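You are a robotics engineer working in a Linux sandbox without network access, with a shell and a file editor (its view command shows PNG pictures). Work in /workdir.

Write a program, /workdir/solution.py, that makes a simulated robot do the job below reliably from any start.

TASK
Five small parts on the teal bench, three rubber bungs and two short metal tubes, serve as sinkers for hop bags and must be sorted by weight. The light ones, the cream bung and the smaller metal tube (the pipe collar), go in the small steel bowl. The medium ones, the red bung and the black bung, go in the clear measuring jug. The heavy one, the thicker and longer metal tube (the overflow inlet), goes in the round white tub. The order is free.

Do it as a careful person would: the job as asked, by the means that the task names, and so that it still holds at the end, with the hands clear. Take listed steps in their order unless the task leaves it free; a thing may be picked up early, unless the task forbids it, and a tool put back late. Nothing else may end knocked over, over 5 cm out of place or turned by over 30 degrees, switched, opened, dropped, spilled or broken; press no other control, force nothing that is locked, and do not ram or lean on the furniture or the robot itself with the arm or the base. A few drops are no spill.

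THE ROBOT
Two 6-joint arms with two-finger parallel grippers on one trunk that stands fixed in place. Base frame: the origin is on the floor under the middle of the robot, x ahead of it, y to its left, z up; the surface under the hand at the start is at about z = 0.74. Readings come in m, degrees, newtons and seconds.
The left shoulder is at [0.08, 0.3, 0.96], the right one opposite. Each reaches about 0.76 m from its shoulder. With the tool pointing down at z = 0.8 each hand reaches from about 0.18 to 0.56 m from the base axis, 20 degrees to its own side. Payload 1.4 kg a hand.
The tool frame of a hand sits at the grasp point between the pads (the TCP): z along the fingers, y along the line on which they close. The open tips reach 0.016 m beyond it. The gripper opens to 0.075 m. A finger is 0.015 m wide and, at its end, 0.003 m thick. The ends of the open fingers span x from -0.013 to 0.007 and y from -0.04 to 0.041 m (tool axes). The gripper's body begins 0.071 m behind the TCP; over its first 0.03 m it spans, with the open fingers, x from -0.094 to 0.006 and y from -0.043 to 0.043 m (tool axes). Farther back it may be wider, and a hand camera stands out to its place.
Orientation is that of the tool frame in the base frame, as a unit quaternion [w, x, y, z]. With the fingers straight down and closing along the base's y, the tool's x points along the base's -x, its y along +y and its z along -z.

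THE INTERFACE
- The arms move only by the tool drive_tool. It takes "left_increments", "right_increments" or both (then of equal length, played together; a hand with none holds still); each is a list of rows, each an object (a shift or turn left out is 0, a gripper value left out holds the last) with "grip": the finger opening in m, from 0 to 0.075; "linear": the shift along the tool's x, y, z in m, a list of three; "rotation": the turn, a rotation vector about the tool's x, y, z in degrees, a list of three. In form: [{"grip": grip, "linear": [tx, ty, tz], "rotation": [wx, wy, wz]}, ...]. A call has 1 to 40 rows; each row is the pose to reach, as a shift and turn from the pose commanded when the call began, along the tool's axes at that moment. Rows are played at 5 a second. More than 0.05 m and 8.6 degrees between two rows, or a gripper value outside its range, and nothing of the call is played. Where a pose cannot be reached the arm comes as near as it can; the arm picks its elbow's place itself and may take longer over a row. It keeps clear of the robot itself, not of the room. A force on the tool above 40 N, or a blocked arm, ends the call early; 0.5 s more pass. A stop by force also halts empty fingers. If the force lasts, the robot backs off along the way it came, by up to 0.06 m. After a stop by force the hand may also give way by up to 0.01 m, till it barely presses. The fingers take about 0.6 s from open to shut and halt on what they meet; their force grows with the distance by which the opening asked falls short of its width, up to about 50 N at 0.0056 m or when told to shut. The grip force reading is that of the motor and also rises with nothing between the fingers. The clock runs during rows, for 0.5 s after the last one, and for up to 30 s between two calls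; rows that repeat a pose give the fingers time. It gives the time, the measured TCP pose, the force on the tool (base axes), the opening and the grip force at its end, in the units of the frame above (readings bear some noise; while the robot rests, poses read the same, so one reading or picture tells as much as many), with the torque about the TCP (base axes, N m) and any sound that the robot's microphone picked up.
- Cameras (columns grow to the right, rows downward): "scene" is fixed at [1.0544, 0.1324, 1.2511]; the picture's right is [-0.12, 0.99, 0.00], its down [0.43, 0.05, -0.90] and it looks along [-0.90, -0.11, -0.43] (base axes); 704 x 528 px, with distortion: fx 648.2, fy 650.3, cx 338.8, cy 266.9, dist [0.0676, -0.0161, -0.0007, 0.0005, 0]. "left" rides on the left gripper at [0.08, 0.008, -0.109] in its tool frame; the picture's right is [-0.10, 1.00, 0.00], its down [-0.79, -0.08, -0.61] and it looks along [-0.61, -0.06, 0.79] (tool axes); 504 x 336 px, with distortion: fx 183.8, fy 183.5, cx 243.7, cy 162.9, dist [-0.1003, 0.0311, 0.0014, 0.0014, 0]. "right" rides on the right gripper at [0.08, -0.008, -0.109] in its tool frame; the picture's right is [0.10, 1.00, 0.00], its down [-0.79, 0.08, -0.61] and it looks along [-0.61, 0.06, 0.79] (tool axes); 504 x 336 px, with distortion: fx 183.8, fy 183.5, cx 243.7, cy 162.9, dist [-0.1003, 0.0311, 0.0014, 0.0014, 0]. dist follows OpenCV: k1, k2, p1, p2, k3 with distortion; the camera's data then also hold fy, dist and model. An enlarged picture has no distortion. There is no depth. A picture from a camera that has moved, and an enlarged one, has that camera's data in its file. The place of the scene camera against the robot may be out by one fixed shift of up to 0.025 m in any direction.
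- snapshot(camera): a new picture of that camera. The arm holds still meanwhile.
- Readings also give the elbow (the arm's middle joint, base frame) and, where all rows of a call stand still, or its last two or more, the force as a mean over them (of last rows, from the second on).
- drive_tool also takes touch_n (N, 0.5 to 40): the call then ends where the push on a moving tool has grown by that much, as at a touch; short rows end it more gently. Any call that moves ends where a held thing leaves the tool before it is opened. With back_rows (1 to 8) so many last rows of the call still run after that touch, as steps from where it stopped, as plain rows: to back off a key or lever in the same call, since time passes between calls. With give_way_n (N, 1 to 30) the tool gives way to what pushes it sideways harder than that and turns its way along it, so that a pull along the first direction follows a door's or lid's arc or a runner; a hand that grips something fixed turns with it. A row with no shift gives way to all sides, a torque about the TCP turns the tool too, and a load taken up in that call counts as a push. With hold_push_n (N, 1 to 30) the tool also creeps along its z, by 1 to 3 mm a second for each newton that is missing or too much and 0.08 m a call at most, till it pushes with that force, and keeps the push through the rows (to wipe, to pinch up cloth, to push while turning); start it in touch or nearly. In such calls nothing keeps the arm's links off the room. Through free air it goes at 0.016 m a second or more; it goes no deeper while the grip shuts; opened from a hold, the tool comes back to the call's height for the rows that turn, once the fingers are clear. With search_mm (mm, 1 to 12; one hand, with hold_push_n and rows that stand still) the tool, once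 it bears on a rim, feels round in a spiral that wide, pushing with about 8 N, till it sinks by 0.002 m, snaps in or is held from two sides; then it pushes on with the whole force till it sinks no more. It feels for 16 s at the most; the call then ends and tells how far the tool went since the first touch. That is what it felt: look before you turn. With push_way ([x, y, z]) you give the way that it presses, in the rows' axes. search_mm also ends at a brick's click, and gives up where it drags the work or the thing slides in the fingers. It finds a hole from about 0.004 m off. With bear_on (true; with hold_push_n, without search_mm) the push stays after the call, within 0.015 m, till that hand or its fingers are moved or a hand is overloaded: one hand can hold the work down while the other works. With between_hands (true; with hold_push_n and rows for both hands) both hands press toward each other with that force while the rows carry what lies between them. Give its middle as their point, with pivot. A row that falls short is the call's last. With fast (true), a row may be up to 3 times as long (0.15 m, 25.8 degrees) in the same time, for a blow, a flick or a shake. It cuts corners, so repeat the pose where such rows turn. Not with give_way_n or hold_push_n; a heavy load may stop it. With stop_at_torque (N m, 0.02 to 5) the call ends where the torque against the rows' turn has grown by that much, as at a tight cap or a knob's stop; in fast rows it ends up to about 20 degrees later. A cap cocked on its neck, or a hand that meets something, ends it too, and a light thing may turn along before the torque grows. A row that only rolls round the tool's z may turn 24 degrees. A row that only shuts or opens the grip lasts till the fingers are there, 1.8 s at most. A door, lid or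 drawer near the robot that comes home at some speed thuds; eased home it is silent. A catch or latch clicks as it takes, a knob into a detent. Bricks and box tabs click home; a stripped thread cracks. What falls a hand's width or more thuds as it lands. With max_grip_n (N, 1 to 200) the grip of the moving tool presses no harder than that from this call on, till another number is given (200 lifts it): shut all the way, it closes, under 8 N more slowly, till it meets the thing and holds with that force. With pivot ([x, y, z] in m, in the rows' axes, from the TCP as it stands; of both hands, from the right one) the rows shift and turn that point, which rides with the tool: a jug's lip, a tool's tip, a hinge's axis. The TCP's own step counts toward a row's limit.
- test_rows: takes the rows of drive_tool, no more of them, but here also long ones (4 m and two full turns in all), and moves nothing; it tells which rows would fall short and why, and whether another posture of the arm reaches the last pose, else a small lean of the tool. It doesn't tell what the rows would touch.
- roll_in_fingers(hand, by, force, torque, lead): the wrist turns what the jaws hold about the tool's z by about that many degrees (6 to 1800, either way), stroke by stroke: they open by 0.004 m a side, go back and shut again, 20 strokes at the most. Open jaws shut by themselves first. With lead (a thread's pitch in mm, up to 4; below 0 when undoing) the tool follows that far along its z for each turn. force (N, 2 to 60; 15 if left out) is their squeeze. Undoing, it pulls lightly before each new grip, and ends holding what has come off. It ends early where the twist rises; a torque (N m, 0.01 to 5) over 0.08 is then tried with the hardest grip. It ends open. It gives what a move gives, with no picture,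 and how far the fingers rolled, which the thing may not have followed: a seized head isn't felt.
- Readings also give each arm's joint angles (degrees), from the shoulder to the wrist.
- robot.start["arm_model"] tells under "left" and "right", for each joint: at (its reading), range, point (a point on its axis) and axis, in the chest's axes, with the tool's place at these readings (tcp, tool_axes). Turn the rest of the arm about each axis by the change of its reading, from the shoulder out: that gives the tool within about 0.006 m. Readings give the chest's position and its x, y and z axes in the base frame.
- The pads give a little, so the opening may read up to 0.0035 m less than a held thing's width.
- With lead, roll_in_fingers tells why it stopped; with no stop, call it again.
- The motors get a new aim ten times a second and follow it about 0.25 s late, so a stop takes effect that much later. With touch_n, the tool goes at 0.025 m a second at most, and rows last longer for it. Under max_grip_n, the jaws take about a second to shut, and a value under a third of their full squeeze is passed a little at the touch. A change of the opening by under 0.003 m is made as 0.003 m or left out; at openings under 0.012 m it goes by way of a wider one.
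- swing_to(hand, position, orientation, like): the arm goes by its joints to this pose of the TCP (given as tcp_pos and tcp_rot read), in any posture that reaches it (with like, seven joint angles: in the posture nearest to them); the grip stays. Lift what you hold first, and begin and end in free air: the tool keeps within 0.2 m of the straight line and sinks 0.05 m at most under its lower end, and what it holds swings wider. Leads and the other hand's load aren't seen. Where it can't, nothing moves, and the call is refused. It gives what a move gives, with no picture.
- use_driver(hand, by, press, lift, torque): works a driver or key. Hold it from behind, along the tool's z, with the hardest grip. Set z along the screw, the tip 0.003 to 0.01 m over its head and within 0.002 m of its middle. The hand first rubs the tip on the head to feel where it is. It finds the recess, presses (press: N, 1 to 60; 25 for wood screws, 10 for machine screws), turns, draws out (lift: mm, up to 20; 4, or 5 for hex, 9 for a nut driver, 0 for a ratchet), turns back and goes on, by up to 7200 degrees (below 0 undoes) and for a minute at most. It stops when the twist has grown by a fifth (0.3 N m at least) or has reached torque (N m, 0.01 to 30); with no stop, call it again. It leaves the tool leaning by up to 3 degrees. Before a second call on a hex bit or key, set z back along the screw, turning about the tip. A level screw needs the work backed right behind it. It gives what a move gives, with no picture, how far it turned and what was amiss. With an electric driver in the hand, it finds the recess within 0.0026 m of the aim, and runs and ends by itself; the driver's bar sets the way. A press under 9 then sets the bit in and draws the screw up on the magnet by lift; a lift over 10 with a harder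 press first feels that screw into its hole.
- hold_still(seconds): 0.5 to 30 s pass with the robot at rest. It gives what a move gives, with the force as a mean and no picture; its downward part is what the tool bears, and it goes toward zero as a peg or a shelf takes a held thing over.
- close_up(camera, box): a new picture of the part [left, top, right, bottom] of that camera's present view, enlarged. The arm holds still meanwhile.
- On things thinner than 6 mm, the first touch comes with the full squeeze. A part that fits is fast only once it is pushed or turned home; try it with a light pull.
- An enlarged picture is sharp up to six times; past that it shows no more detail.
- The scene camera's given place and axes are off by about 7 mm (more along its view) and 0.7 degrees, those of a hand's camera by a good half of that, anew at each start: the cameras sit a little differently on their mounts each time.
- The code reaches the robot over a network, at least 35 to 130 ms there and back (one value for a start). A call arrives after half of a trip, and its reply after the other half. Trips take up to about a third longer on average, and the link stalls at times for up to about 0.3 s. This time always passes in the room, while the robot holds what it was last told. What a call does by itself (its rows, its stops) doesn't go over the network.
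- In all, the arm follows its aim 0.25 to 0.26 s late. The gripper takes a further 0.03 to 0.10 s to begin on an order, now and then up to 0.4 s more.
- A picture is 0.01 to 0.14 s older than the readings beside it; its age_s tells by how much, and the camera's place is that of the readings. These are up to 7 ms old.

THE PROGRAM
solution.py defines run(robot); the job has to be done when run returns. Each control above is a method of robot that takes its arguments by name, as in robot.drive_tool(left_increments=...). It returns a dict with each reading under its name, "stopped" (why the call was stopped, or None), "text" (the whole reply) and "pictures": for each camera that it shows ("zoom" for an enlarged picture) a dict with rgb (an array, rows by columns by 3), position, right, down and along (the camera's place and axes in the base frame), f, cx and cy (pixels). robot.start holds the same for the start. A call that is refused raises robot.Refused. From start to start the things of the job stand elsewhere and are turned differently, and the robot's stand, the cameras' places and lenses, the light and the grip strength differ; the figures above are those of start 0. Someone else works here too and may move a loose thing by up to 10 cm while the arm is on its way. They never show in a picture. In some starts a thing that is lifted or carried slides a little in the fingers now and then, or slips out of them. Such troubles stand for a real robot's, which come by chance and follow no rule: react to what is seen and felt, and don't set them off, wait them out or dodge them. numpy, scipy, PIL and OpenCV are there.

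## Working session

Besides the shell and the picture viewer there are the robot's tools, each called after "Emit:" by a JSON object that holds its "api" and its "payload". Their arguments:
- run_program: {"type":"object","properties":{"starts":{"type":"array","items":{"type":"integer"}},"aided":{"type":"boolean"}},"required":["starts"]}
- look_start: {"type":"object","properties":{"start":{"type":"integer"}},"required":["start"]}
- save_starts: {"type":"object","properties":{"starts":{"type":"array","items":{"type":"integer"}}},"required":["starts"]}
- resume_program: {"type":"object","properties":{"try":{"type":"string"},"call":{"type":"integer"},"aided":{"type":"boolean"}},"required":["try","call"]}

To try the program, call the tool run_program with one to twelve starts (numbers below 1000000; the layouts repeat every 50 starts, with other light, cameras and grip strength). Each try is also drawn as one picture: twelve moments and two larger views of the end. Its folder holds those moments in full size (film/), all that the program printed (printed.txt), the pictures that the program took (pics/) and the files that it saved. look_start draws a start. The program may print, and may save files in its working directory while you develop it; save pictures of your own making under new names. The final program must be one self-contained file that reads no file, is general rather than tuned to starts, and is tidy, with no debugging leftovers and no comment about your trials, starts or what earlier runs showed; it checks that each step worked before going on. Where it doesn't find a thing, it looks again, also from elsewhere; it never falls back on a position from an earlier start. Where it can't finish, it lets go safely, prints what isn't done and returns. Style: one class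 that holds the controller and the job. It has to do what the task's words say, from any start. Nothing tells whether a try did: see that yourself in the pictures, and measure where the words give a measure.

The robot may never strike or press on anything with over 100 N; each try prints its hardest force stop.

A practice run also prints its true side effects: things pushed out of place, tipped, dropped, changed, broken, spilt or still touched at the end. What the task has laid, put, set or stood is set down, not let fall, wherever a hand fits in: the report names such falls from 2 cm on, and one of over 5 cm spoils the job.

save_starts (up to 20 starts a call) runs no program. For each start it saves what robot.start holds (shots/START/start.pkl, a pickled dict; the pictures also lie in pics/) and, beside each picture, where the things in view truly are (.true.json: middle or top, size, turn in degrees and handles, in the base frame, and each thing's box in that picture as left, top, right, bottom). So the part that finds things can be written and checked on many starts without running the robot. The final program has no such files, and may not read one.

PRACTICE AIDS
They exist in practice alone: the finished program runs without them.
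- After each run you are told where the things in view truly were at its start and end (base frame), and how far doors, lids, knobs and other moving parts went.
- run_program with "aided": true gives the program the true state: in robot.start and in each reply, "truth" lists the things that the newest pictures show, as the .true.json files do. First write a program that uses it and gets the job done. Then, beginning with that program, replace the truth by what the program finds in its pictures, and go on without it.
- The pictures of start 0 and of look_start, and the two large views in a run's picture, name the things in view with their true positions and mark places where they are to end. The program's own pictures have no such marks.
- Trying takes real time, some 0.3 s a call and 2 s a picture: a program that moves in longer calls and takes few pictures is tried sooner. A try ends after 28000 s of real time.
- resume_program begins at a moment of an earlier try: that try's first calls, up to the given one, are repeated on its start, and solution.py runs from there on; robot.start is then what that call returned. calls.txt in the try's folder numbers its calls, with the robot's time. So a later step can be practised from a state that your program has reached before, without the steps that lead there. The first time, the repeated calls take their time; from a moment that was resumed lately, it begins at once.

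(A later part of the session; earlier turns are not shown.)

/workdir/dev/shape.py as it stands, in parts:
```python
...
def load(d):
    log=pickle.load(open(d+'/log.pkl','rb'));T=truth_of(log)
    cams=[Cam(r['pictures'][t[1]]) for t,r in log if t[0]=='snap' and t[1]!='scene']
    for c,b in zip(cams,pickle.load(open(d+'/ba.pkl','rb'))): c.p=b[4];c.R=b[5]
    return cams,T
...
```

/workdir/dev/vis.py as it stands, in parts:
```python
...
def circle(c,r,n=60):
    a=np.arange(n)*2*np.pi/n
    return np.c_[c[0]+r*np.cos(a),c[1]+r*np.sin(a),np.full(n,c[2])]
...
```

```bash
cd /workdir && md5sum solution.py dev/final_043.py && export OMP_NUM_THREADS=1 OPENBLAS_NUM_THREADS=1 && python src/verify.py 043_start1046,.525,.087,.441,-.236 043_start1000,.527,.071,.478,-.131 043_start1002,.479,-.01,.447,-.301 043_start1006,.489,.081,.471,-.114 043_start1011,.412,.107,.488,-.133 043_start1025,.501,.004,.476,-.185 043_start1035,.534,-.015,.462,-.242 043_start1030,.629,.073,.579,-.162 043_start1020,.58,.056,.555,-.228 043_start1045,.577,.051,.585,-.142; ls /tmp/v*.png; cat src/verify.py
```

```text
bf351f80212fae20fd49487f2ec8c73c  solution.py
bf351f80212fae20fd49487f2ec8c73c  dev/final_043.py
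/tmp/v.png
/tmp/v0.png
/tmp/v1.png
"""Montage for unaided runs: the jug in the last film frame and in late hand pictures, and the tub."""
import sys,glob,json,re,numpy as np,cv2
def proj(c,p):
    l=np.array([c['right'],c['down'],c['along']])@(np.array(p)-c['position']); x,y=l[:2]/l[2]; r=x*x+y*y; k=c.get('dist',[0]*5); s=1+k[0]*r+k[1]*r*r
    return np.array([x*s*c['f']+c['cx'],y*s*c.get('fy',c['f'])+c['cy']]),l[2]
def crop(im,uv,h,label,n=250):
    M=np.array([[n/2/h,0,n/2-uv[0]*n/2/h],[0,n/2/h,n/2-uv[1]*n/2/h]]); t=cv2.warpAffine(im,M,(n,n),flags=cv2.INTER_CUBIC)
    g=t.astype(float); lo,hi=np.percentile(g[g.sum(2)>0],[1,99]); t=np.uint8(np.clip((g-lo)/(hi-lo),0,1)*255)
    cv2.putText(t,label,(4,20),0,0.6,(0,255,255),2); return t
rows=[]
for a in sys.argv[1:]:
    d,jx,jy,tx,ty=a.split(','); jug=[float(jx),float(jy),0.78]; tub=[float(tx),float(ty),0.757]
    d=f'/workdir/runs/{d}'; c=json.load(open(d+'/pics/000_scene.json')); im=cv2.imread(sorted(glob.glob(d+'/film/*'))[-1])
    k=400/528; uv,z=proj(c,jug); T=[crop(im,uv*k+[53.3,0],k*0.085*c['f']/z,d.split('start')[1])]
    fs=sorted(glob.glob(d+'/pics/*_right.json')+glob.glob(d+'/pics/*_left.json'))
    cand=[]
    for f in fs[-7:]:
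        c=json.load(open(f)); uv,z=proj(c,jug)
        if z>0 and 15<uv[0]<490 and 15<uv[1]<320: cand.append((np.linalg.norm(np.subtract(c['position'],jug)),f,uv,z,c))
    for _,f,uv,z,c in sorted(cand,key=lambda x:x[0])[:3]: T.append(crop(cv2.imread(f[:-4]+'png'),uv,0.11*c['f']/z,f.split('/')[-1][:-5]))
    T+=[T[0]*0]*(4-len(T)); best=None
    for i,f in enumerate(fs):
        c=json.load(open(f)); v=np.array(c['position'])-tub; uv,z=proj(c,tub)
        if z>0 and 0<uv[0]<504 and 0<uv[1]<336 and np.hypot(*v[:2])/v[2]<0.9 and v[2]>0.12 and i>len(fs)*0.5: best=(f,uv,z,c)
    if best: f,uv,z,c=best; T.append(crop(cv2.imread(f[:-4]+'png'),uv,0.11*c['f']/z,f.split('/')[-1][:-5]))
    else: T.append(T[0]*0)
    rows.append(np.hstack(T))
for i in range(0,len(rows),5): cv2.imwrite(f'/tmp/v{i//5}.png',np.vstack(rows[i:i+5]))
```

```bash
cd /workdir && ls runs | tail -20; ls runs/043_start1045; cat runs/043_start1045/printed.txt
```

```text
041_start146
041_start196
041_start46
041_start96
042_start500
042_start502
042_start511
042_start525
042_start535
042_start541
043_start1000
043_start1002
043_start1006
043_start1011
043_start1020
043_start1025
043_start1030
043_start1035
043_start1045
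043_start1046
calls.txt
film
film.png
pics
printed.txt
solution.py
Setback: the left hand finds no room.
```

View /tmp/v0.png

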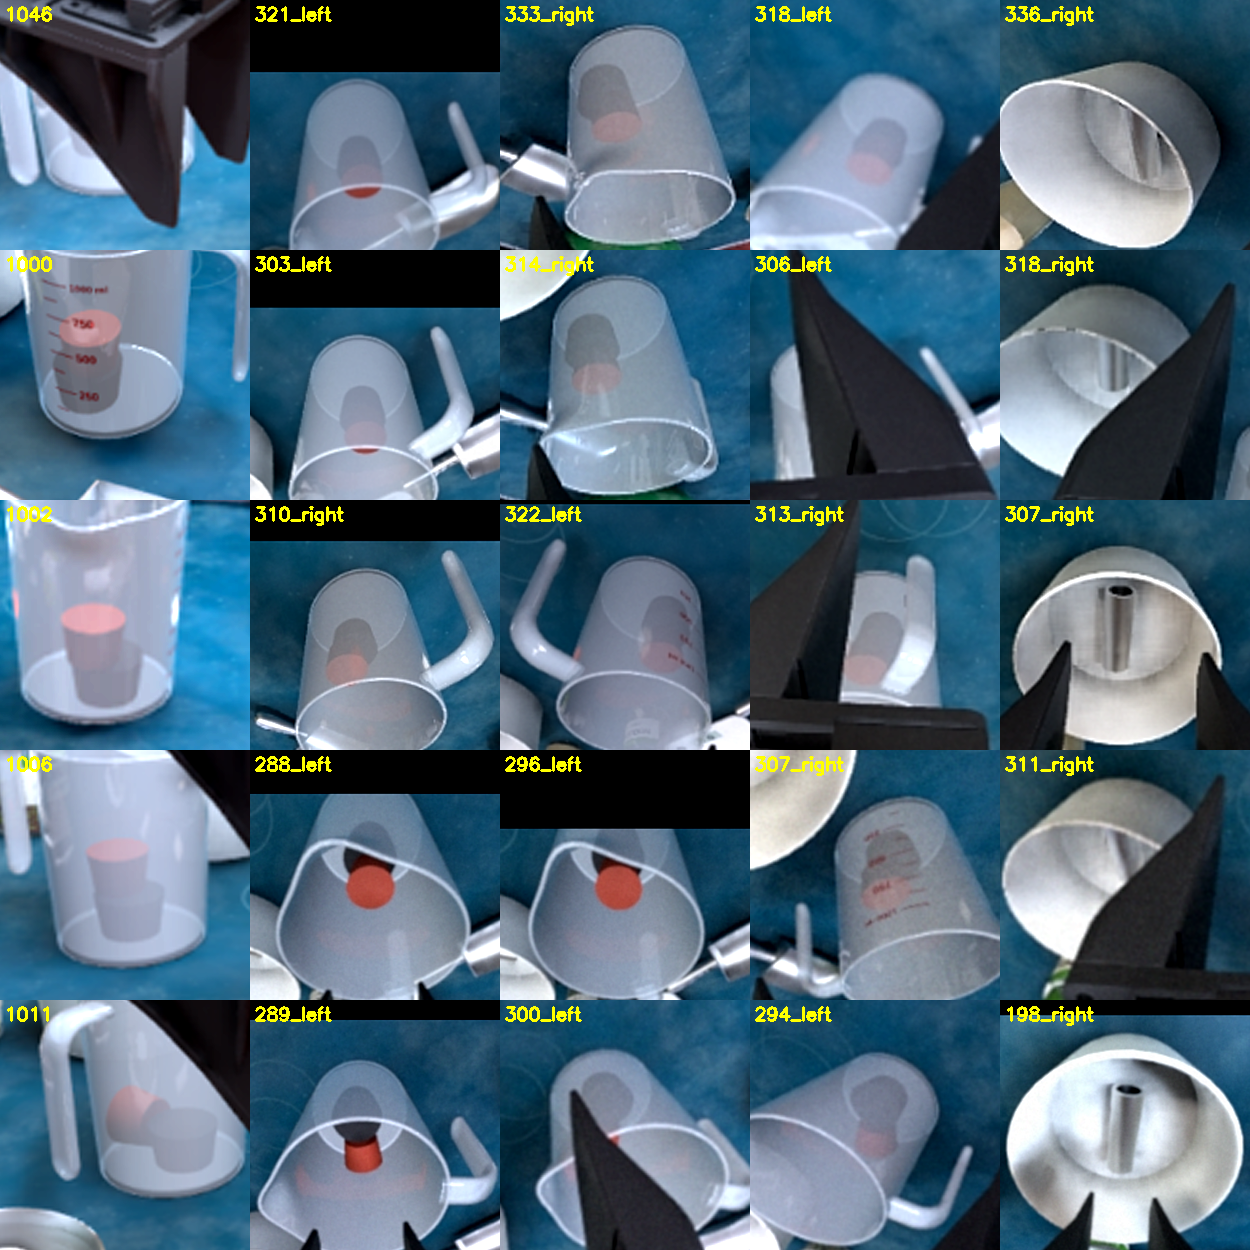

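View /tmp/v1.png

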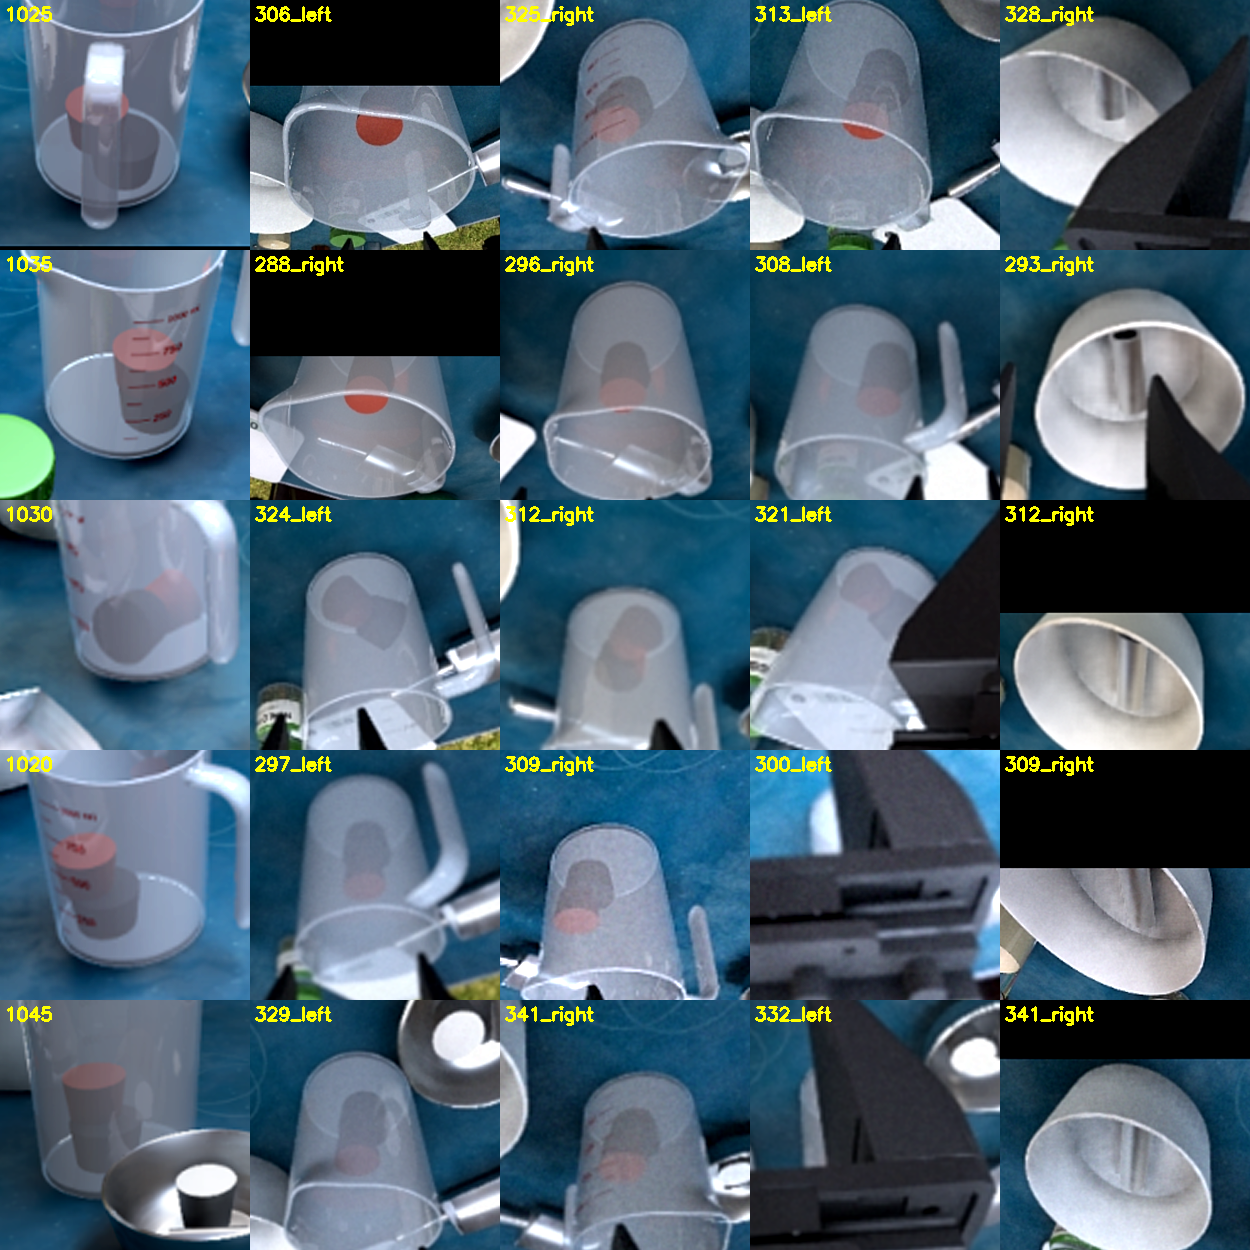

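View /workdir/runs/043_start1045/film.png

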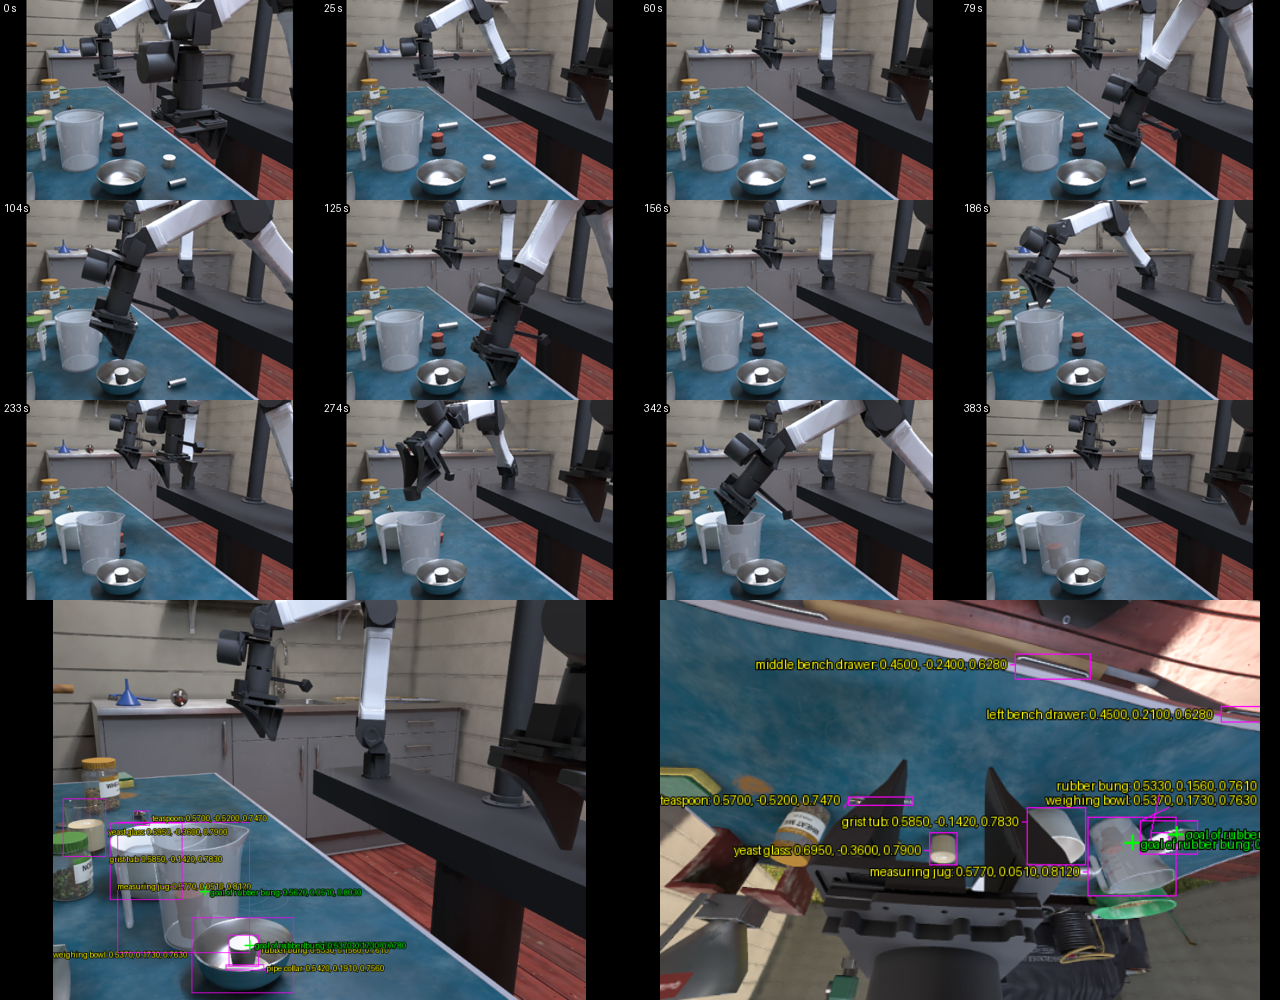

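```bash
cd /workdir/runs/043_start1045 && ls pics | grep png | tr '\n' ' ' | cut -c1-3000; echo; head -5 calls.txt | cut -c1-300; wc -l calls.txt; awk 'NR>=150 && NR<=235' calls.txt | cut -c1-150
```

```text
000_left.png 000_right.png 000_scene.png 003_left.png 006_left.png 010_left.png 013_left.png 017_left.png 020_left.png 026_right.png 029_right.png 033_right.png 036_right.png 040_right.png 043_right.png 051_left.png 057_left.png 066_left.png 071_left.png 076_left.png 086_left.png 092_left.png 100_left.png 105_left.png 113_left.png 118_left.png 119_right.png 124_left.png 135_left.png 141_left.png 149_right.png 155_right.png 163_right.png 168_right.png 169_left.png 173_right.png 188_right.png 193_right.png 201_left.png 206_left.png 209_left.png 212_left.png 215_left.png 223_right.png 227_right.png 244_right.png 248_right.png 254_right.png 268_right.png 274_right.png 282_left.png 287_left.png 295_left.png 299_left.png 300_right.png 305_left.png 306_right.png 316_left.png 322_left.png 326_left.png 329_left.png 332_left.png 338_right.png 341_right.png 344_right.png 

1 0.1 s test_rows
2 1.7 s drive_tool
3 1.8 s snapshot
4 1.8 s test_rows
5 4.2 s drive_tool
310 calls.txt
150 184.2 s snapshot
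151 185.2 s test_rows
152 186.1 s drive_tool
153 187.1 s drive_tool
154 188.1 s drive_tool
155 189.1 s drive_tool
156 190.1 s drive_tool
157 191.0 s drive_tool
158 192.0 s drive_tool
159 193.0 s drive_tool
160 194.0 s drive_tool
161 195.0 s drive_tool
162 195.9 s drive_tool
163 196.0 s snapshot
164 196.8 s test_rows
165 198.0 s drive_tool
166 199.3 s drive_tool
167 201.2 s drive_tool
168 201.3 s snapshot
169 203.0 s drive_tool
170 203.8 s test_rows
171 208.6 s drive_tool
172 210.2 s drive_tool
173 210.3 s test_rows
174 215.5 s drive_tool
175 215.6 s snapshot
176 217.3 s drive_tool
177 217.5 s test_rows
178 221.2 s drive_tool
179 221.3 s snapshot
180 222.3 s test_rows
181 224.7 s drive_tool
182 224.7 s snapshot
183 225.5 s test_rows
184 228.5 s drive_tool
185 228.6 s snapshot
186 229.3 s test_rows
187 232.9 s drive_tool
188 232.9 s snapshot
189 234.5 s test_rows
190 239.0 s drive_tool
191 240.8 s drive_tool
192 241.0 s test_rows
193 246.1 s drive_tool
194 246.2 s snapshot
195 246.9 s test_rows
196 247.0 s test_rows
197 248.6 s drive_tool
198 248.7 s snapshot
199 249.4 s test_rows
200 250.3 s drive_tool
201 251.3 s drive_tool
202 252.3 s drive_tool
203 253.3 s drive_tool
204 254.3 s drive_tool
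205 255.2 s drive_tool
206 256.2 s drive_tool
207 257.2 s drive_tool
208 258.2 s drive_tool
209 259.2 s drive_tool
210 260.2 s drive_tool
211 261.1 s drive_tool
212 262.1 s drive_tool
213 263.1 s drive_tool
214 263.2 s snapshot
215 263.9 s test_rows
216 266.3 s drive_tool
217 269.1 s drive_tool
218 269.2 s snapshot
219 270.2 s test_rows
220 271.4 s drive_tool
221 271.7 s test_rows
222 274.5 s drive_tool
223 274.5 s snapshot
224 275.4 s test_rows
225 276.3 s drive_tool
226 277.3 s drive_tool
227 278.3 s drive_tool
228 279.3 s drive_tool
229 280.4 s drive_tool
230 281.4 s drive_tool
231 282.4 s drive_tool
232 283.4 s drive_tool
233 284.4 s drive_tool
234 285.4 s drive_tool
235 286.3 s drive_tool
```

```bash
cd /workdir/runs/043_start1045 && cat > /tmp/m1045.py <<'E'
import cv2,json,numpy as np
def proj(c,p):
    l=np.array([c['right'],c['down'],c['along']])@(np.array(p)-c['position']); x,y=l[:2]/l[2]; r=x*x+y*y; k=c.get('dist',[0]*5); s=1+k[0]*r+k[1]*r*r
    return np.array([x*s*c['f']+c['cx'],y*s*c.get('fy',c['f'])+c['cy']]),l[2]
T=[]
for n in ['173_right','188_right','193_right','201_left','206_left','209_left']:
    im=cv2.imread(f'pics/{n}.png'); c=json.load(open(f'pics/{n}.json'))
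    for p,col in (([.625,.01,.74],(0,255,0)),([.577,.051,.74],(0,0,255))):
        uv,z=proj(c,p)
        if z>0: cv2.circle(im,tuple(int(v) for v in uv),4,col,-1)
    cv2.putText(im,n+' '+str(np.round(c['position'],2)),(4,20),0,0.6,(0,255,255),2); T.append(im)
cv2.imwrite('/tmp/m.png',np.vstack([np.hstack(T[:3]),np.hstack(T[3:])]))
E
python /tmp/m1045.py
```

```text
(no output)
```

View /tmp/m.png

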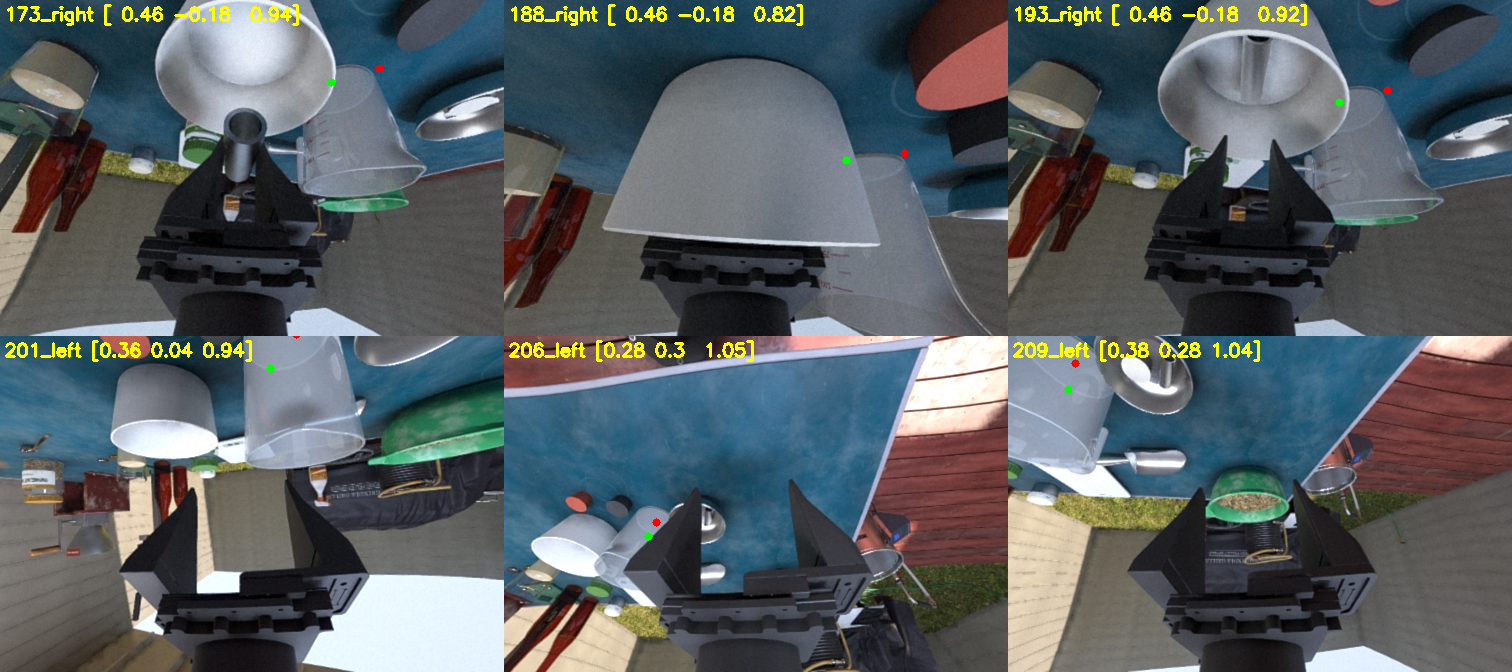

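Emit:
{"api": "run_program", "payload": {"starts": [2001,2007,2013,2018,2022,2029,2033,2038,2042,2048]}}

```text
start 2001: the program ran to its end; ended at 331 s after 277 calls; force stops 0; side effects: none; picture: runs/044_start2001/film.png
truly, at the start (base frame, m): pipe collar middle [0.41, 0.17, 0.749], turned -90.0 degrees; weighing bowl middle [0.515, 0.28, 0.763], turned -92.0 degrees; rubber bung middle [0.354, 0.027, 0.754], turned 31.0 degrees; rubber bung middle [0.323, -0.137, 0.754], turned -56.0 degrees; measuring jug middle [0.586, -0.045, 0.812], turned 67.0 degrees; rubber bung middle [0.421, -0.066, 0.754], turned 79.0 degrees; overflow inlet middle [0.4, -0.24, 0.753], turned -90.0 degrees; grist tub middle [0.538, -0.355, 0.783], turned 99.0 degrees; yeast glass middle [0.695, -0.41, 0.79], turned -90.0 degrees; lid middle [0.725, -0.21, 0.829], turned -83.0 degrees; hop jar middle [0.725, -0.21, 0.786], turned -83.0 degrees; teaspoon middle [0.57, -0.57, 0.747], turned -85.0 degrees
truly, at the end (base frame, m): pipe collar middle [0.515, 0.296, 0.756], turned -93.0 degrees; weighing bowl middle [0.515, 0.28, 0.763], turned -92.0 degrees; rubber bung middle [0.513, 0.264, 0.761], turned 76.0 degrees; measuring jug middle [0.641, 0.031, 0.812], turned 68.0 degrees; overflow inlet middle [0.537, -0.357, 0.757], turned -89.0 degrees; grist tub middle [0.538, -0.355, 0.783], turned 99.0 degrees; middle bench drawer middle [0.45, -0.29, 0.628], slid to 0.0 (shut 0.0, open 0.34); teaspoon middle [0.57, -0.57, 0.747], turned -85.0 degrees; yeast glass middle [0.695, -0.41, 0.79], turned -90.0 degrees; left bench drawer middle [0.45, 0.16, 0.628], slid to 0.0 (shut 0.0, open 0.34)
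truly, parts that move: kitchen scale tare button slides from 0 (shut) to 2 (open) mm: -0 at the start, -0 to -0 on the way, -0 at the end; middle bench drawer slides from 0 (shut) to 340 (open) mm: 0 at the start, 0 to 0 on the way, 0 at the end; left bench drawer slides from 0 (shut) to 340 (open) mm: 0 at the start, 0 to 0 on the way, 0 at the end

start 2007: the program ran to its end; ended at 355 s after 303 calls; force stops 0; side effects: none; picture: runs/044_start2007/film.png
truly, at the start (base frame, m): pipe collar middle [0.41, 0.22, 0.749], turned -90.0 degrees; weighing bowl middle [0.635, 0.288, 0.763], turned 156.0 degrees; rubber bung middle [0.354, 0.178, 0.754], turned -170.0 degrees; rubber bung middle [0.312, -0.071, 0.754], turned -84.0 degrees; measuring jug middle [0.592, 0.022, 0.812], turned -63.0 degrees; rubber bung middle [0.34, 0.091, 0.754], turned -6.0 degrees; overflow inlet middle [0.4, -0.19, 0.753], turned -90.0 degrees; grist tub middle [0.561, -0.217, 0.783], turned -95.0 degrees; yeast glass middle [0.695, -0.36, 0.79], turned -90.0 degrees; teaspoon middle [0.57, -0.52, 0.747], turned -85.0 degrees; lid middle [0.725, -0.16, 0.829], turned -83.0 degrees; hop jar middle [0.725, -0.16, 0.786], turned -83.0 degrees
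truly, at the end (base frame, m): pipe collar middle [0.636, 0.268, 0.756], turned -90.0 degrees; weighing bowl middle [0.635, 0.288, 0.763], turned 156.0 degrees; rubber bung middle [0.636, 0.304, 0.761], turned 176.0 degrees; measuring jug middle [0.595, 0.02, 0.812], turned -64.0 degrees; overflow inlet middle [0.563, -0.218, 0.757], turned -75.0 degrees; grist tub middle [0.561, -0.217, 0.783], turned -95.0 degrees; teaspoon middle [0.57, -0.52, 0.747], turned -85.0 degrees; middle bench drawer middle [0.45, -0.24, 0.628], slid to 0.0 (shut 0.0, open 0.34); left bench drawer middle [0.45, 0.21, 0.628], slid to 0.0 (shut 0.0, open 0.34); yeast glass middle [0.695, -0.36, 0.79], turned -90.0 degrees
truly, parts that move: middle bench drawer slides from 0 (shut) to 340 (open) mm: 0 at the start, 0 to 0 on the way, 0 at the end; left bench drawer slides from 0 (shut) to 340 (open) mm: 0 at the start, 0 to 0 on the way, 0 at the end; kitchen scale tare button slides from 0 (shut) to 2 (open) mm: -0 at the start, -0 to -0 on the way, -0 at the end

start 2013: the program ran to its end; ended at 350 s after 288 calls; force stops 0; side effects: none; picture: runs/044_start2013/film.png
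truly, at the start (base frame, m): pipe collar middle [0.36, 0.27, 0.749], turned -90.0 degrees; weighing bowl middle [0.46, 0.392, 0.763], turned 0.0 degrees; rubber bung middle [0.304, 0.211, 0.754], turned 74.0 degrees; rubber bung middle [0.429, 0.032, 0.754], turned 40.0 degrees; measuring jug middle [0.599, 0.115, 0.812], turned 91.0 degrees; rubber bung middle [0.431, 0.126, 0.754], turned 95.0 degrees; overflow inlet middle [0.35, -0.14, 0.753], turned -90.0 degrees; grist tub middle [0.514, -0.117, 0.783], turned 98.0 degrees; teaspoon middle [0.52, -0.47, 0.747], turned -85.0 degrees; yeast glass middle [0.645, -0.31, 0.79], turned -90.0 degrees; lid middle [0.675, -0.11, 0.829], turned -83.0 degrees; hop jar middle [0.675, -0.11, 0.786], turned -83.0 degrees; crown cap middle [0.69, -0.5, 0.743], turned -90.0 degrees; grain scoop middle [0.715, 0.13, 0.761], turned -87.0 degrees; lid middle [0.6, -0.64, 0.859], turned -102.0 degrees; malt jar middle [0.6, -0.64, 0.801], turned -102.0 degrees
truly, at the end (base frame, m): pipe collar middle [0.456, 0.411, 0.756], turned -76.0 degrees; weighing bowl middle [0.46, 0.392, 0.763], turned 0.0 degrees; rubber bung middle [0.464, 0.377, 0.761], turned 104.0 degrees; measuring jug middle [0.603, 0.114, 0.812], turned 91.0 degrees; overflow inlet middle [0.515, -0.118, 0.757], turned -75.0 degrees; grist tub middle [0.514, -0.117, 0.783], turned 98.0 degrees; teaspoon middle [0.52, -0.47, 0.747], turned -85.0 degrees; lid middle [0.6, -0.64, 0.859], turned -102.0 degrees; yeast glass middle [0.645, -0.31, 0.79], turned -90.0 degrees; malt jar middle [0.6, -0.64, 0.801], turned -102.0 degrees
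truly, parts that move: kitchen scale tare button slides from 0 (shut) to 2 (open) mm: -0 at the start, -0 to -0 on the way, -0 at the end; middle bench drawer slides from 0 (shut) to 340 (open) mm: 0 at the start, 0 to 0 on the way, 0 at the end

start 2018: the program ran to its end; ended at 339 s after 278 calls; force stops 0; side effects: none; picture: runs/044_start2018/film.png
truly, at the start (base frame, m): pipe collar middle [0.41, 0.27, 0.749], turned -90.0 degrees; weighing bowl middle [0.554, 0.282, 0.763], turned -102.0 degrees; rubber bung middle [0.442, 0.201, 0.754], turned 151.0 degrees; rubber bung middle [0.334, -0.074, 0.754], turned 137.0 degrees; measuring jug middle [0.594, 0.055, 0.812], turned -81.0 degrees; rubber bung middle [0.323, 0.135, 0.754], turned 143.0 degrees; overflow inlet middle [0.4, -0.14, 0.753], turned -90.0 degrees; grist tub middle [0.558, -0.165, 0.783], turned -90.0 degrees; teaspoon middle [0.57, -0.47, 0.747], turned -85.0 degrees; yeast glass middle [0.695, -0.31, 0.79], turned -90.0 degrees; lid middle [0.725, -0.11, 0.829], turned -83.0 degrees; hop jar middle [0.725, -0.11, 0.786], turned -83.0 degrees; lid middle [0.65, -0.64, 0.859], turned -102.0 degrees; grain scoop middle [0.765, 0.13, 0.761], turned -87.0 degrees; malt jar middle [0.65, -0.64, 0.801], turned -102.0 degrees
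truly, at the end (base frame, m): pipe collar middle [0.553, 0.299, 0.756], turned -93.0 degrees; weighing bowl middle [0.554, 0.282, 0.763], turned -102.0 degrees; rubber bung middle [0.553, 0.265, 0.761], turned 166.0 degrees; measuring jug middle [0.597, 0.053, 0.812], turned -81.0 degrees; overflow inlet middle [0.561, -0.167, 0.757], turned -75.0 degrees; grist tub middle [0.558, -0.165, 0.783], turned -90.0 degrees; teaspoon middle [0.57, -0.47, 0.747], turned -85.0 degrees; left bench drawer middle [0.45, 0.26, 0.628], slid to 0.0 (shut 0.0, open 0.34); right bench drawer middle [0.45, -0.64, 0.628], slid to 0.0 (shut 0.0, open 0.34); middle bench drawer middle [0.45, -0.19, 0.628], slid to 0.0 (shut 0.0, open 0.34); lid middle [0.65, -0.64, 0.859], turned -102.0 degrees
truly, parts that move: middle bench drawer slides from 0 (shut) to 340 (open) mm: 0 at the start, 0 to 0 on the way, 0 at the end; left bench drawer slides from 0 (shut) to 340 (open) mm: 0 at the start, 0 to 0 on the way, 0 at the end; right bench drawer slides from 0 (shut) to 340 (open) mm: 0 at the start, 0 to 0 on the way, 0 at the end; kitchen scale tare button slides from 0 (shut) to 2 (open) mm: -0 at the start, -0 to -0 on the way, -0 at the end

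start 2022: the program ran to its end; ended at 349 s after 281 calls; force stops 0; side effects: none; picture: runs/044_start2022/film.png
truly, at the start (base frame, m): pipe collar middle [0.36, 0.27, 0.749], turned -90.0 degrees; weighing bowl middle [0.426, 0.364, 0.763], turned 101.0 degrees; rubber bung middle [0.453, 0.198, 0.754], turned 169.0 degrees; rubber bung middle [0.287, 0.024, 0.754], turned -135.0 degrees; measuring jug middle [0.56, 0.143, 0.812], turned -94.0 degrees; rubber bung middle [0.44, 0.04, 0.754], turned -56.0 degrees; overflow inlet middle [0.35, -0.14, 0.753], turned -90.0 degrees; grist tub middle [0.497, -0.174, 0.783], turned -98.0 degrees; teaspoon middle [0.52, -0.47, 0.747], turned -85.0 degrees; yeast glass middle [0.645, -0.31, 0.79], turned -90.0 degrees; lid middle [0.675, -0.11, 0.829], turned -83.0 degrees; hop jar middle [0.675, -0.11, 0.786], turned -83.0 degrees; grain scoop middle [0.715, 0.13, 0.761], turned -87.0 degrees; lid middle [0.6, -0.64, 0.859], turned -102.0 degrees; malt jar middle [0.6, -0.64, 0.801], turned -102.0 degrees; beer bottle middle [0.83, -0.38, 0.853], turned -67.0 degrees
truly, at the end (base frame, m): pipe collar middle [0.422, 0.38, 0.756], turned -76.0 degrees; weighing bowl middle [0.426, 0.364, 0.763], turned 100.0 degrees; rubber bung middle [0.429, 0.348, 0.761], turned -146.0 degrees; measuring jug middle [0.564, 0.142, 0.812], turned -94.0 degrees; overflow inlet middle [0.498, -0.176, 0.757], turned -75.0 degrees; grist tub middle [0.497, -0.174, 0.783], turned -98.0 degrees; teaspoon middle [0.52, -0.47, 0.747], turned -85.0 degrees; lid middle [0.6, -0.64, 0.859], turned -102.0 degrees; yeast glass middle [0.645, -0.31, 0.79], turned -90.0 degrees; malt jar middle [0.6, -0.64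, 0.801], turned -102.0 degrees
truly, parts that move: kitchen scale tare button slides from 0 (shut) to 2 (open) mm: -0 at the start, -0 to -0 on the way, -0 at the end

start 2029: the program ran to its end; ended at 363 s after 282 calls; force stops 0; side effects: none; picture: runs/044_start2029/film.png
truly, at the start (base frame, m): pipe collar middle [0.41, 0.22, 0.749], turned -90.0 degrees; weighing bowl middle [0.617, 0.208, 0.763], turned 7.0 degrees; rubber bung middle [0.441, 0.128, 0.754], turned 77.0 degrees; rubber bung middle [0.328, -0.114, 0.754], turned -81.0 degrees; measuring jug middle [0.586, 0.026, 0.812], turned -38.0 degrees; rubber bung middle [0.41, -0.073, 0.754], turned 149.0 degrees; overflow inlet middle [0.4, -0.19, 0.753], turned -90.0 degrees; grist tub middle [0.541, -0.307, 0.783], turned 79.0 degrees; yeast glass middle [0.695, -0.36, 0.79], turned -90.0 degrees; teaspoon middle [0.57, -0.52, 0.747], turned -85.0 degrees; lid middle [0.725, -0.16, 0.829], turned -83.0 degrees; hop jar middle [0.725, -0.16, 0.786], turned -83.0 degrees; grain scoop middle [0.765, 0.08, 0.761], turned -87.0 degrees
truly, at the end (base frame, m): pipe collar middle [0.621, 0.228, 0.756], turned -103.0 degrees; weighing bowl middle [0.617, 0.208, 0.763], turned 7.0 degrees; rubber bung middle [0.613, 0.192, 0.761], turned 92.0 degrees; measuring jug middle [0.591, 0.024, 0.812], turned -38.0 degrees; overflow inlet middle [0.544, -0.308, 0.757], turned -90.0 degrees; grist tub middle [0.541, -0.307, 0.783], turned 79.0 degrees; teaspoon middle [0.57, -0.52, 0.747], turned -85.0 degrees; middle bench drawer middle [0.45, -0.24, 0.628], slid to 0.0 (shut 0.0, open 0.34); left bench drawer middle [0.45, 0.21, 0.628], slid to 0.0 (shut 0.0,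 open 0.34)
truly, parts that move: middle bench drawer slides from 0 (shut) to 340 (open) mm: 0 at the start, 0 to 0 on the way, 0 at the end; left bench drawer slides from 0 (shut) to 340 (open) mm: 0 at the start, 0 to 0 on the way, 0 at the end; kitchen scale tare button slides from 0 (shut) to 2 (open) mm: -0 at the start, -0 to -0 on the way, -0 at the end

start 2033: the program ran to its end; ended at 334 s after 276 calls; force stops 0; side effects: none; picture: runs/044_start2033/film.png
truly, at the start (base frame, m): pipe collar middle [0.36, 0.17, 0.749], turned -90.0 degrees; weighing bowl middle [0.544, 0.141, 0.763], turned 35.0 degrees; rubber bung middle [0.397, 0.096, 0.754], turned 8.0 degrees; rubber bung middle [0.348, -0.164, 0.754], turned -96.0 degrees; measuring jug middle [0.526, -0.047, 0.812], turned 2.0 degrees; rubber bung middle [0.262, 0.001, 0.754], turned 150.0 degrees; overflow inlet middle [0.35, -0.24, 0.753], turned -90.0 degrees; grist tub middle [0.529, -0.235, 0.783], turned -96.0 degrees; yeast glass middle [0.645, -0.41, 0.79], turned -90.0 degrees; lid middle [0.675, -0.21, 0.829], turned -83.0 degrees; hop jar middle [0.675, -0.21, 0.786], turned -83.0 degrees; teaspoon middle [0.52, -0.57, 0.747], turned -85.0 degrees; grain scoop middle [0.715, 0.03, 0.761], turned -87.0 degrees; crown cap middle [0.69, -0.6, 0.743], turned -90.0 degrees; grain bowl middle [0.829, 0.301, 0.79], turned -75.0 degrees
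truly, at the end (base frame, m): pipe collar middle [0.548, 0.159, 0.756], turned -108.0 degrees; weighing bowl middle [0.544, 0.141, 0.763], turned 35.0 degrees; rubber bung middle [0.538, 0.126, 0.761], turned 23.0 degrees; measuring jug middle [0.529, -0.046, 0.812], turned 2.0 degrees; overflow inlet middle [0.53, -0.238, 0.757], turned -75.0 degrees; grist tub middle [0.529, -0.235, 0.783], turned -96.0 degrees; teaspoon middle [0.52, -0.57, 0.747], turned -85.0 degrees; yeast glass middle [0.645, -0.41, 0.79], turned -90.0 degrees
truly, parts that move: kitchen scale tare button slides from 0 (shut) to 2 (open) mm: -0 at the start, -0 to -0 on the way, -0 at the end; middle bench drawer slides from 0 (shut) to 340 (open) mm: 0 at the start, 0 to 0 on the way, 0 at the end; left bench drawer slides from 0 (shut) to 340 (open) mm: 0 at the start, 0 to 0 on the way, 0 at the end

start 2038: the program ran to its end; ended at 569 s after 518 calls; force stops 0; side effects: none; picture: runs/044_start2038/film.png
truly, at the start (base frame, m): pipe collar middle [0.36, 0.17, 0.749], turned -90.0 degrees; weighing bowl middle [0.502, 0.157, 0.763], turned 7.0 degrees; rubber bung middle [0.319, 0.031, 0.754], turned -15.0 degrees; rubber bung middle [0.374, -0.1, 0.754], turned -176.0 degrees; measuring jug middle [0.566, -0.024, 0.812], turned -102.0 degrees; rubber bung middle [0.3, -0.042, 0.754], turned 87.0 degrees; overflow inlet middle [0.35, -0.24, 0.753], turned -90.0 degrees; grist tub middle [0.504, -0.254, 0.783], turned -16.0 degrees; yeast glass middle [0.645, -0.41, 0.79], turned -90.0 degrees; lid middle [0.675, -0.21, 0.829], turned -83.0 degrees; hop jar middle [0.675, -0.21, 0.786], turned -83.0 degrees; teaspoon middle [0.52, -0.57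, 0.747], turned -85.0 degrees; crown cap middle [0.69, -0.54, 0.743], turned -90.0 degrees; grain scoop middle [0.715, 0.03, 0.761], turned -87.0 degrees; crown cap middle [0.69, -0.6, 0.743], turned -90.0 degrees; grain bowl middle [0.829, 0.301, 0.79], turned -75.0 degrees
truly, at the end (base frame, m): pipe collar middle [0.509, 0.177, 0.756], turned -106.0 degrees; weighing bowl middle [0.502, 0.157, 0.763], turned 7.0 degrees; rubber bung middle [0.497, 0.141, 0.761], turned 60.0 degrees; measuring jug middle [0.572, -0.021, 0.812], turned -103.0 degrees; overflow inlet middle [0.321, -0.002, 0.753], turned -140.0 degrees; grist tub middle [0.495, -0.354, 0.783], turned -16.0 degrees; teaspoon middle [0.52, -0.57, 0.747], turned -85.0 degrees; yeast glass middle [0.645, -0.41, 0.79], turned -90.0 degrees
truly, parts that move: kitchen scale tare button slides from 0 (shut) to 2 (open) mm: -0 at the start, -0 to -0 on the way, -0 at the end
Setback: the right hand finds no room.
Not done: the overflow inlet is not in the white tub.

start 2042: the program ran to its end; ended at 373 s after 294 calls; force stops 0; side effects: none; picture: runs/044_start2042/film.png
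truly, at the start (base frame, m): pipe collar middle [0.36, 0.22, 0.749], turned -90.0 degrees; weighing bowl middle [0.426, 0.34, 0.763], turned 119.0 degrees; rubber bung middle [0.329, 0.099, 0.754], turned -3.0 degrees; rubber bung middle [0.253, -0.14, 0.754], turned -45.0 degrees; measuring jug middle [0.5, 0.009, 0.812], turned -176.0 degrees; rubber bung middle [0.272, 0.016, 0.754], turned -138.0 degrees; overflow inlet middle [0.35, -0.19, 0.753], turned -90.0 degrees; grist tub middle [0.514, -0.234, 0.783], turned 96.0 degrees; yeast glass middle [0.645, -0.36, 0.79], turned -90.0 degrees; teaspoon middle [0.52, -0.52, 0.747], turned -85.0 degrees; lid middle [0.675, -0.16, 0.829], turned -83.0 degrees; hop jar middle [0.675, -0.16, 0.786], turned -83.0 degrees; crown cap middle [0.69, -0.49, 0.743], turned -90.0 degrees; kitchen scale tare button middle [0.764, -0.175, 0.759], slid to -0.0 (shut 0.0, open 0.002); grain scoop middle [0.715, 0.08, 0.761], turned -87.0 degrees; lid middle [0.6, -0.69, 0.859], turned -102.0 degrees
truly, at the end (base frame, m): pipe collar middle [0.424, 0.357, 0.756], turned -89.0 degrees; weighing bowl middle [0.426, 0.34, 0.763], turned 119.0 degrees; rubber bung middle [0.426, 0.324, 0.761], turned 28.0 degrees; measuring jug middle [0.505, 0.01, 0.812], turned -176.0 degrees; overflow inlet middle [0.507, -0.239, 0.757], turned -75.0 degrees; grist tub middle [0.514, -0.234, 0.783], turned 96.0 degrees; teaspoon middle [0.52, -0.52, 0.747], turned -85.0 degrees; middle bench drawer middle [0.4, -0.24, 0.628], slid to 0.0 (shut 0.0, open 0.34); yeast glass middle [0.645, -0.36, 0.79], turned -90.0 degrees; lid middle [0.6, -0.69, 0.859], turned -102.0 degrees; malt jar middle [0.6, -0.69, 0.801], turned -102.0 degrees
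truly, parts that move: kitchen scale tare button slides from 0 (shut) to 2 (open) mm: -0 at the start, -0 to -0 on the way, -0 at the end; left bench drawer slides from 0 (shut) to 340 (open) mm: 0 at the start, 0 to 0 on the way, 0 at the end; middle bench drawer slides from 0 (shut) to 340 (open) mm: 0 at the start, 0 to 0 on the way, 0 at the end

start 2048: the program ran to its end; ended at 357 s after 280 calls; force stops 0; side effects: none; picture: runs/044_start2048/film.png
truly, at the start (base frame, m): pipe collar middle [0.36, 0.22, 0.749], turned -90.0 degrees; weighing bowl middle [0.572, 0.316, 0.763], turned 152.0 degrees; rubber bung middle [0.367, 0.085, 0.754], turned 52.0 degrees; rubber bung middle [0.266, -0.128, 0.754], turned 52.0 degrees; measuring jug middle [0.548, 0.111, 0.812], turned 110.0 degrees; rubber bung middle [0.362, 0.008, 0.754], turned -45.0 degrees; overflow inlet middle [0.35, -0.19, 0.753], turned -90.0 degrees; grist tub middle [0.507, -0.193, 0.783], turned 166.0 degrees; yeast glass middle [0.645, -0.36, 0.79], turned -90.0 degrees; teaspoon middle [0.52, -0.52, 0.747], turned -85.0 degrees; lid middle [0.675, -0.16, 0.829], turned -83.0 degrees; hop jar middle [0.675, -0.16, 0.786], turned -83.0 degrees; crown cap middle [0.69, -0.49, 0.743], turned -90.0 degrees; kitchen scale tare button middle [0.764, -0.175, 0.759], slid to -0.0 (shut 0.0, open 0.002); grain scoop middle [0.715, 0.08, 0.761], turned -87.0 degrees; crown cap middle [0.69, -0.55, 0.743], turned -90.0 degrees
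truly, at the end (base frame, m): pipe collar middle [0.572, 0.337, 0.756], turned -90.0 degrees; weighing bowl middle [0.572, 0.316, 0.763], turned 152.0 degrees; rubber bung middle [0.571, 0.299, 0.761], turned 112.0 degrees; measuring jug middle [0.554, 0.109, 0.812], turned 110.0 degrees; overflow inlet middle [0.507, -0.196, 0.757], turned -75.0 degrees; grist tub middle [0.507, -0.193, 0.783], turned 166.0 degrees; teaspoon middle [0.52, -0.52, 0.747], turned -85.0 degrees; yeast glass middle [0.645, -0.36, 0.79], turned -90.0 degrees; lid middle [0.6, -0.69, 0.859], turned -102.0 degrees; malt jar middle [0.6, -0.69, 0.801], turned -102.0 degrees
truly, parts that move: kitchen scale tare button slides from 0 (shut) to 2 (open) mm: -0 at the start, -0 to -0 on the way, -0 at the end; left bench drawer slides from 0 (shut) to 340 (open) mm: 0 at the start, 0 to 0 on the way, 0 at the end
```

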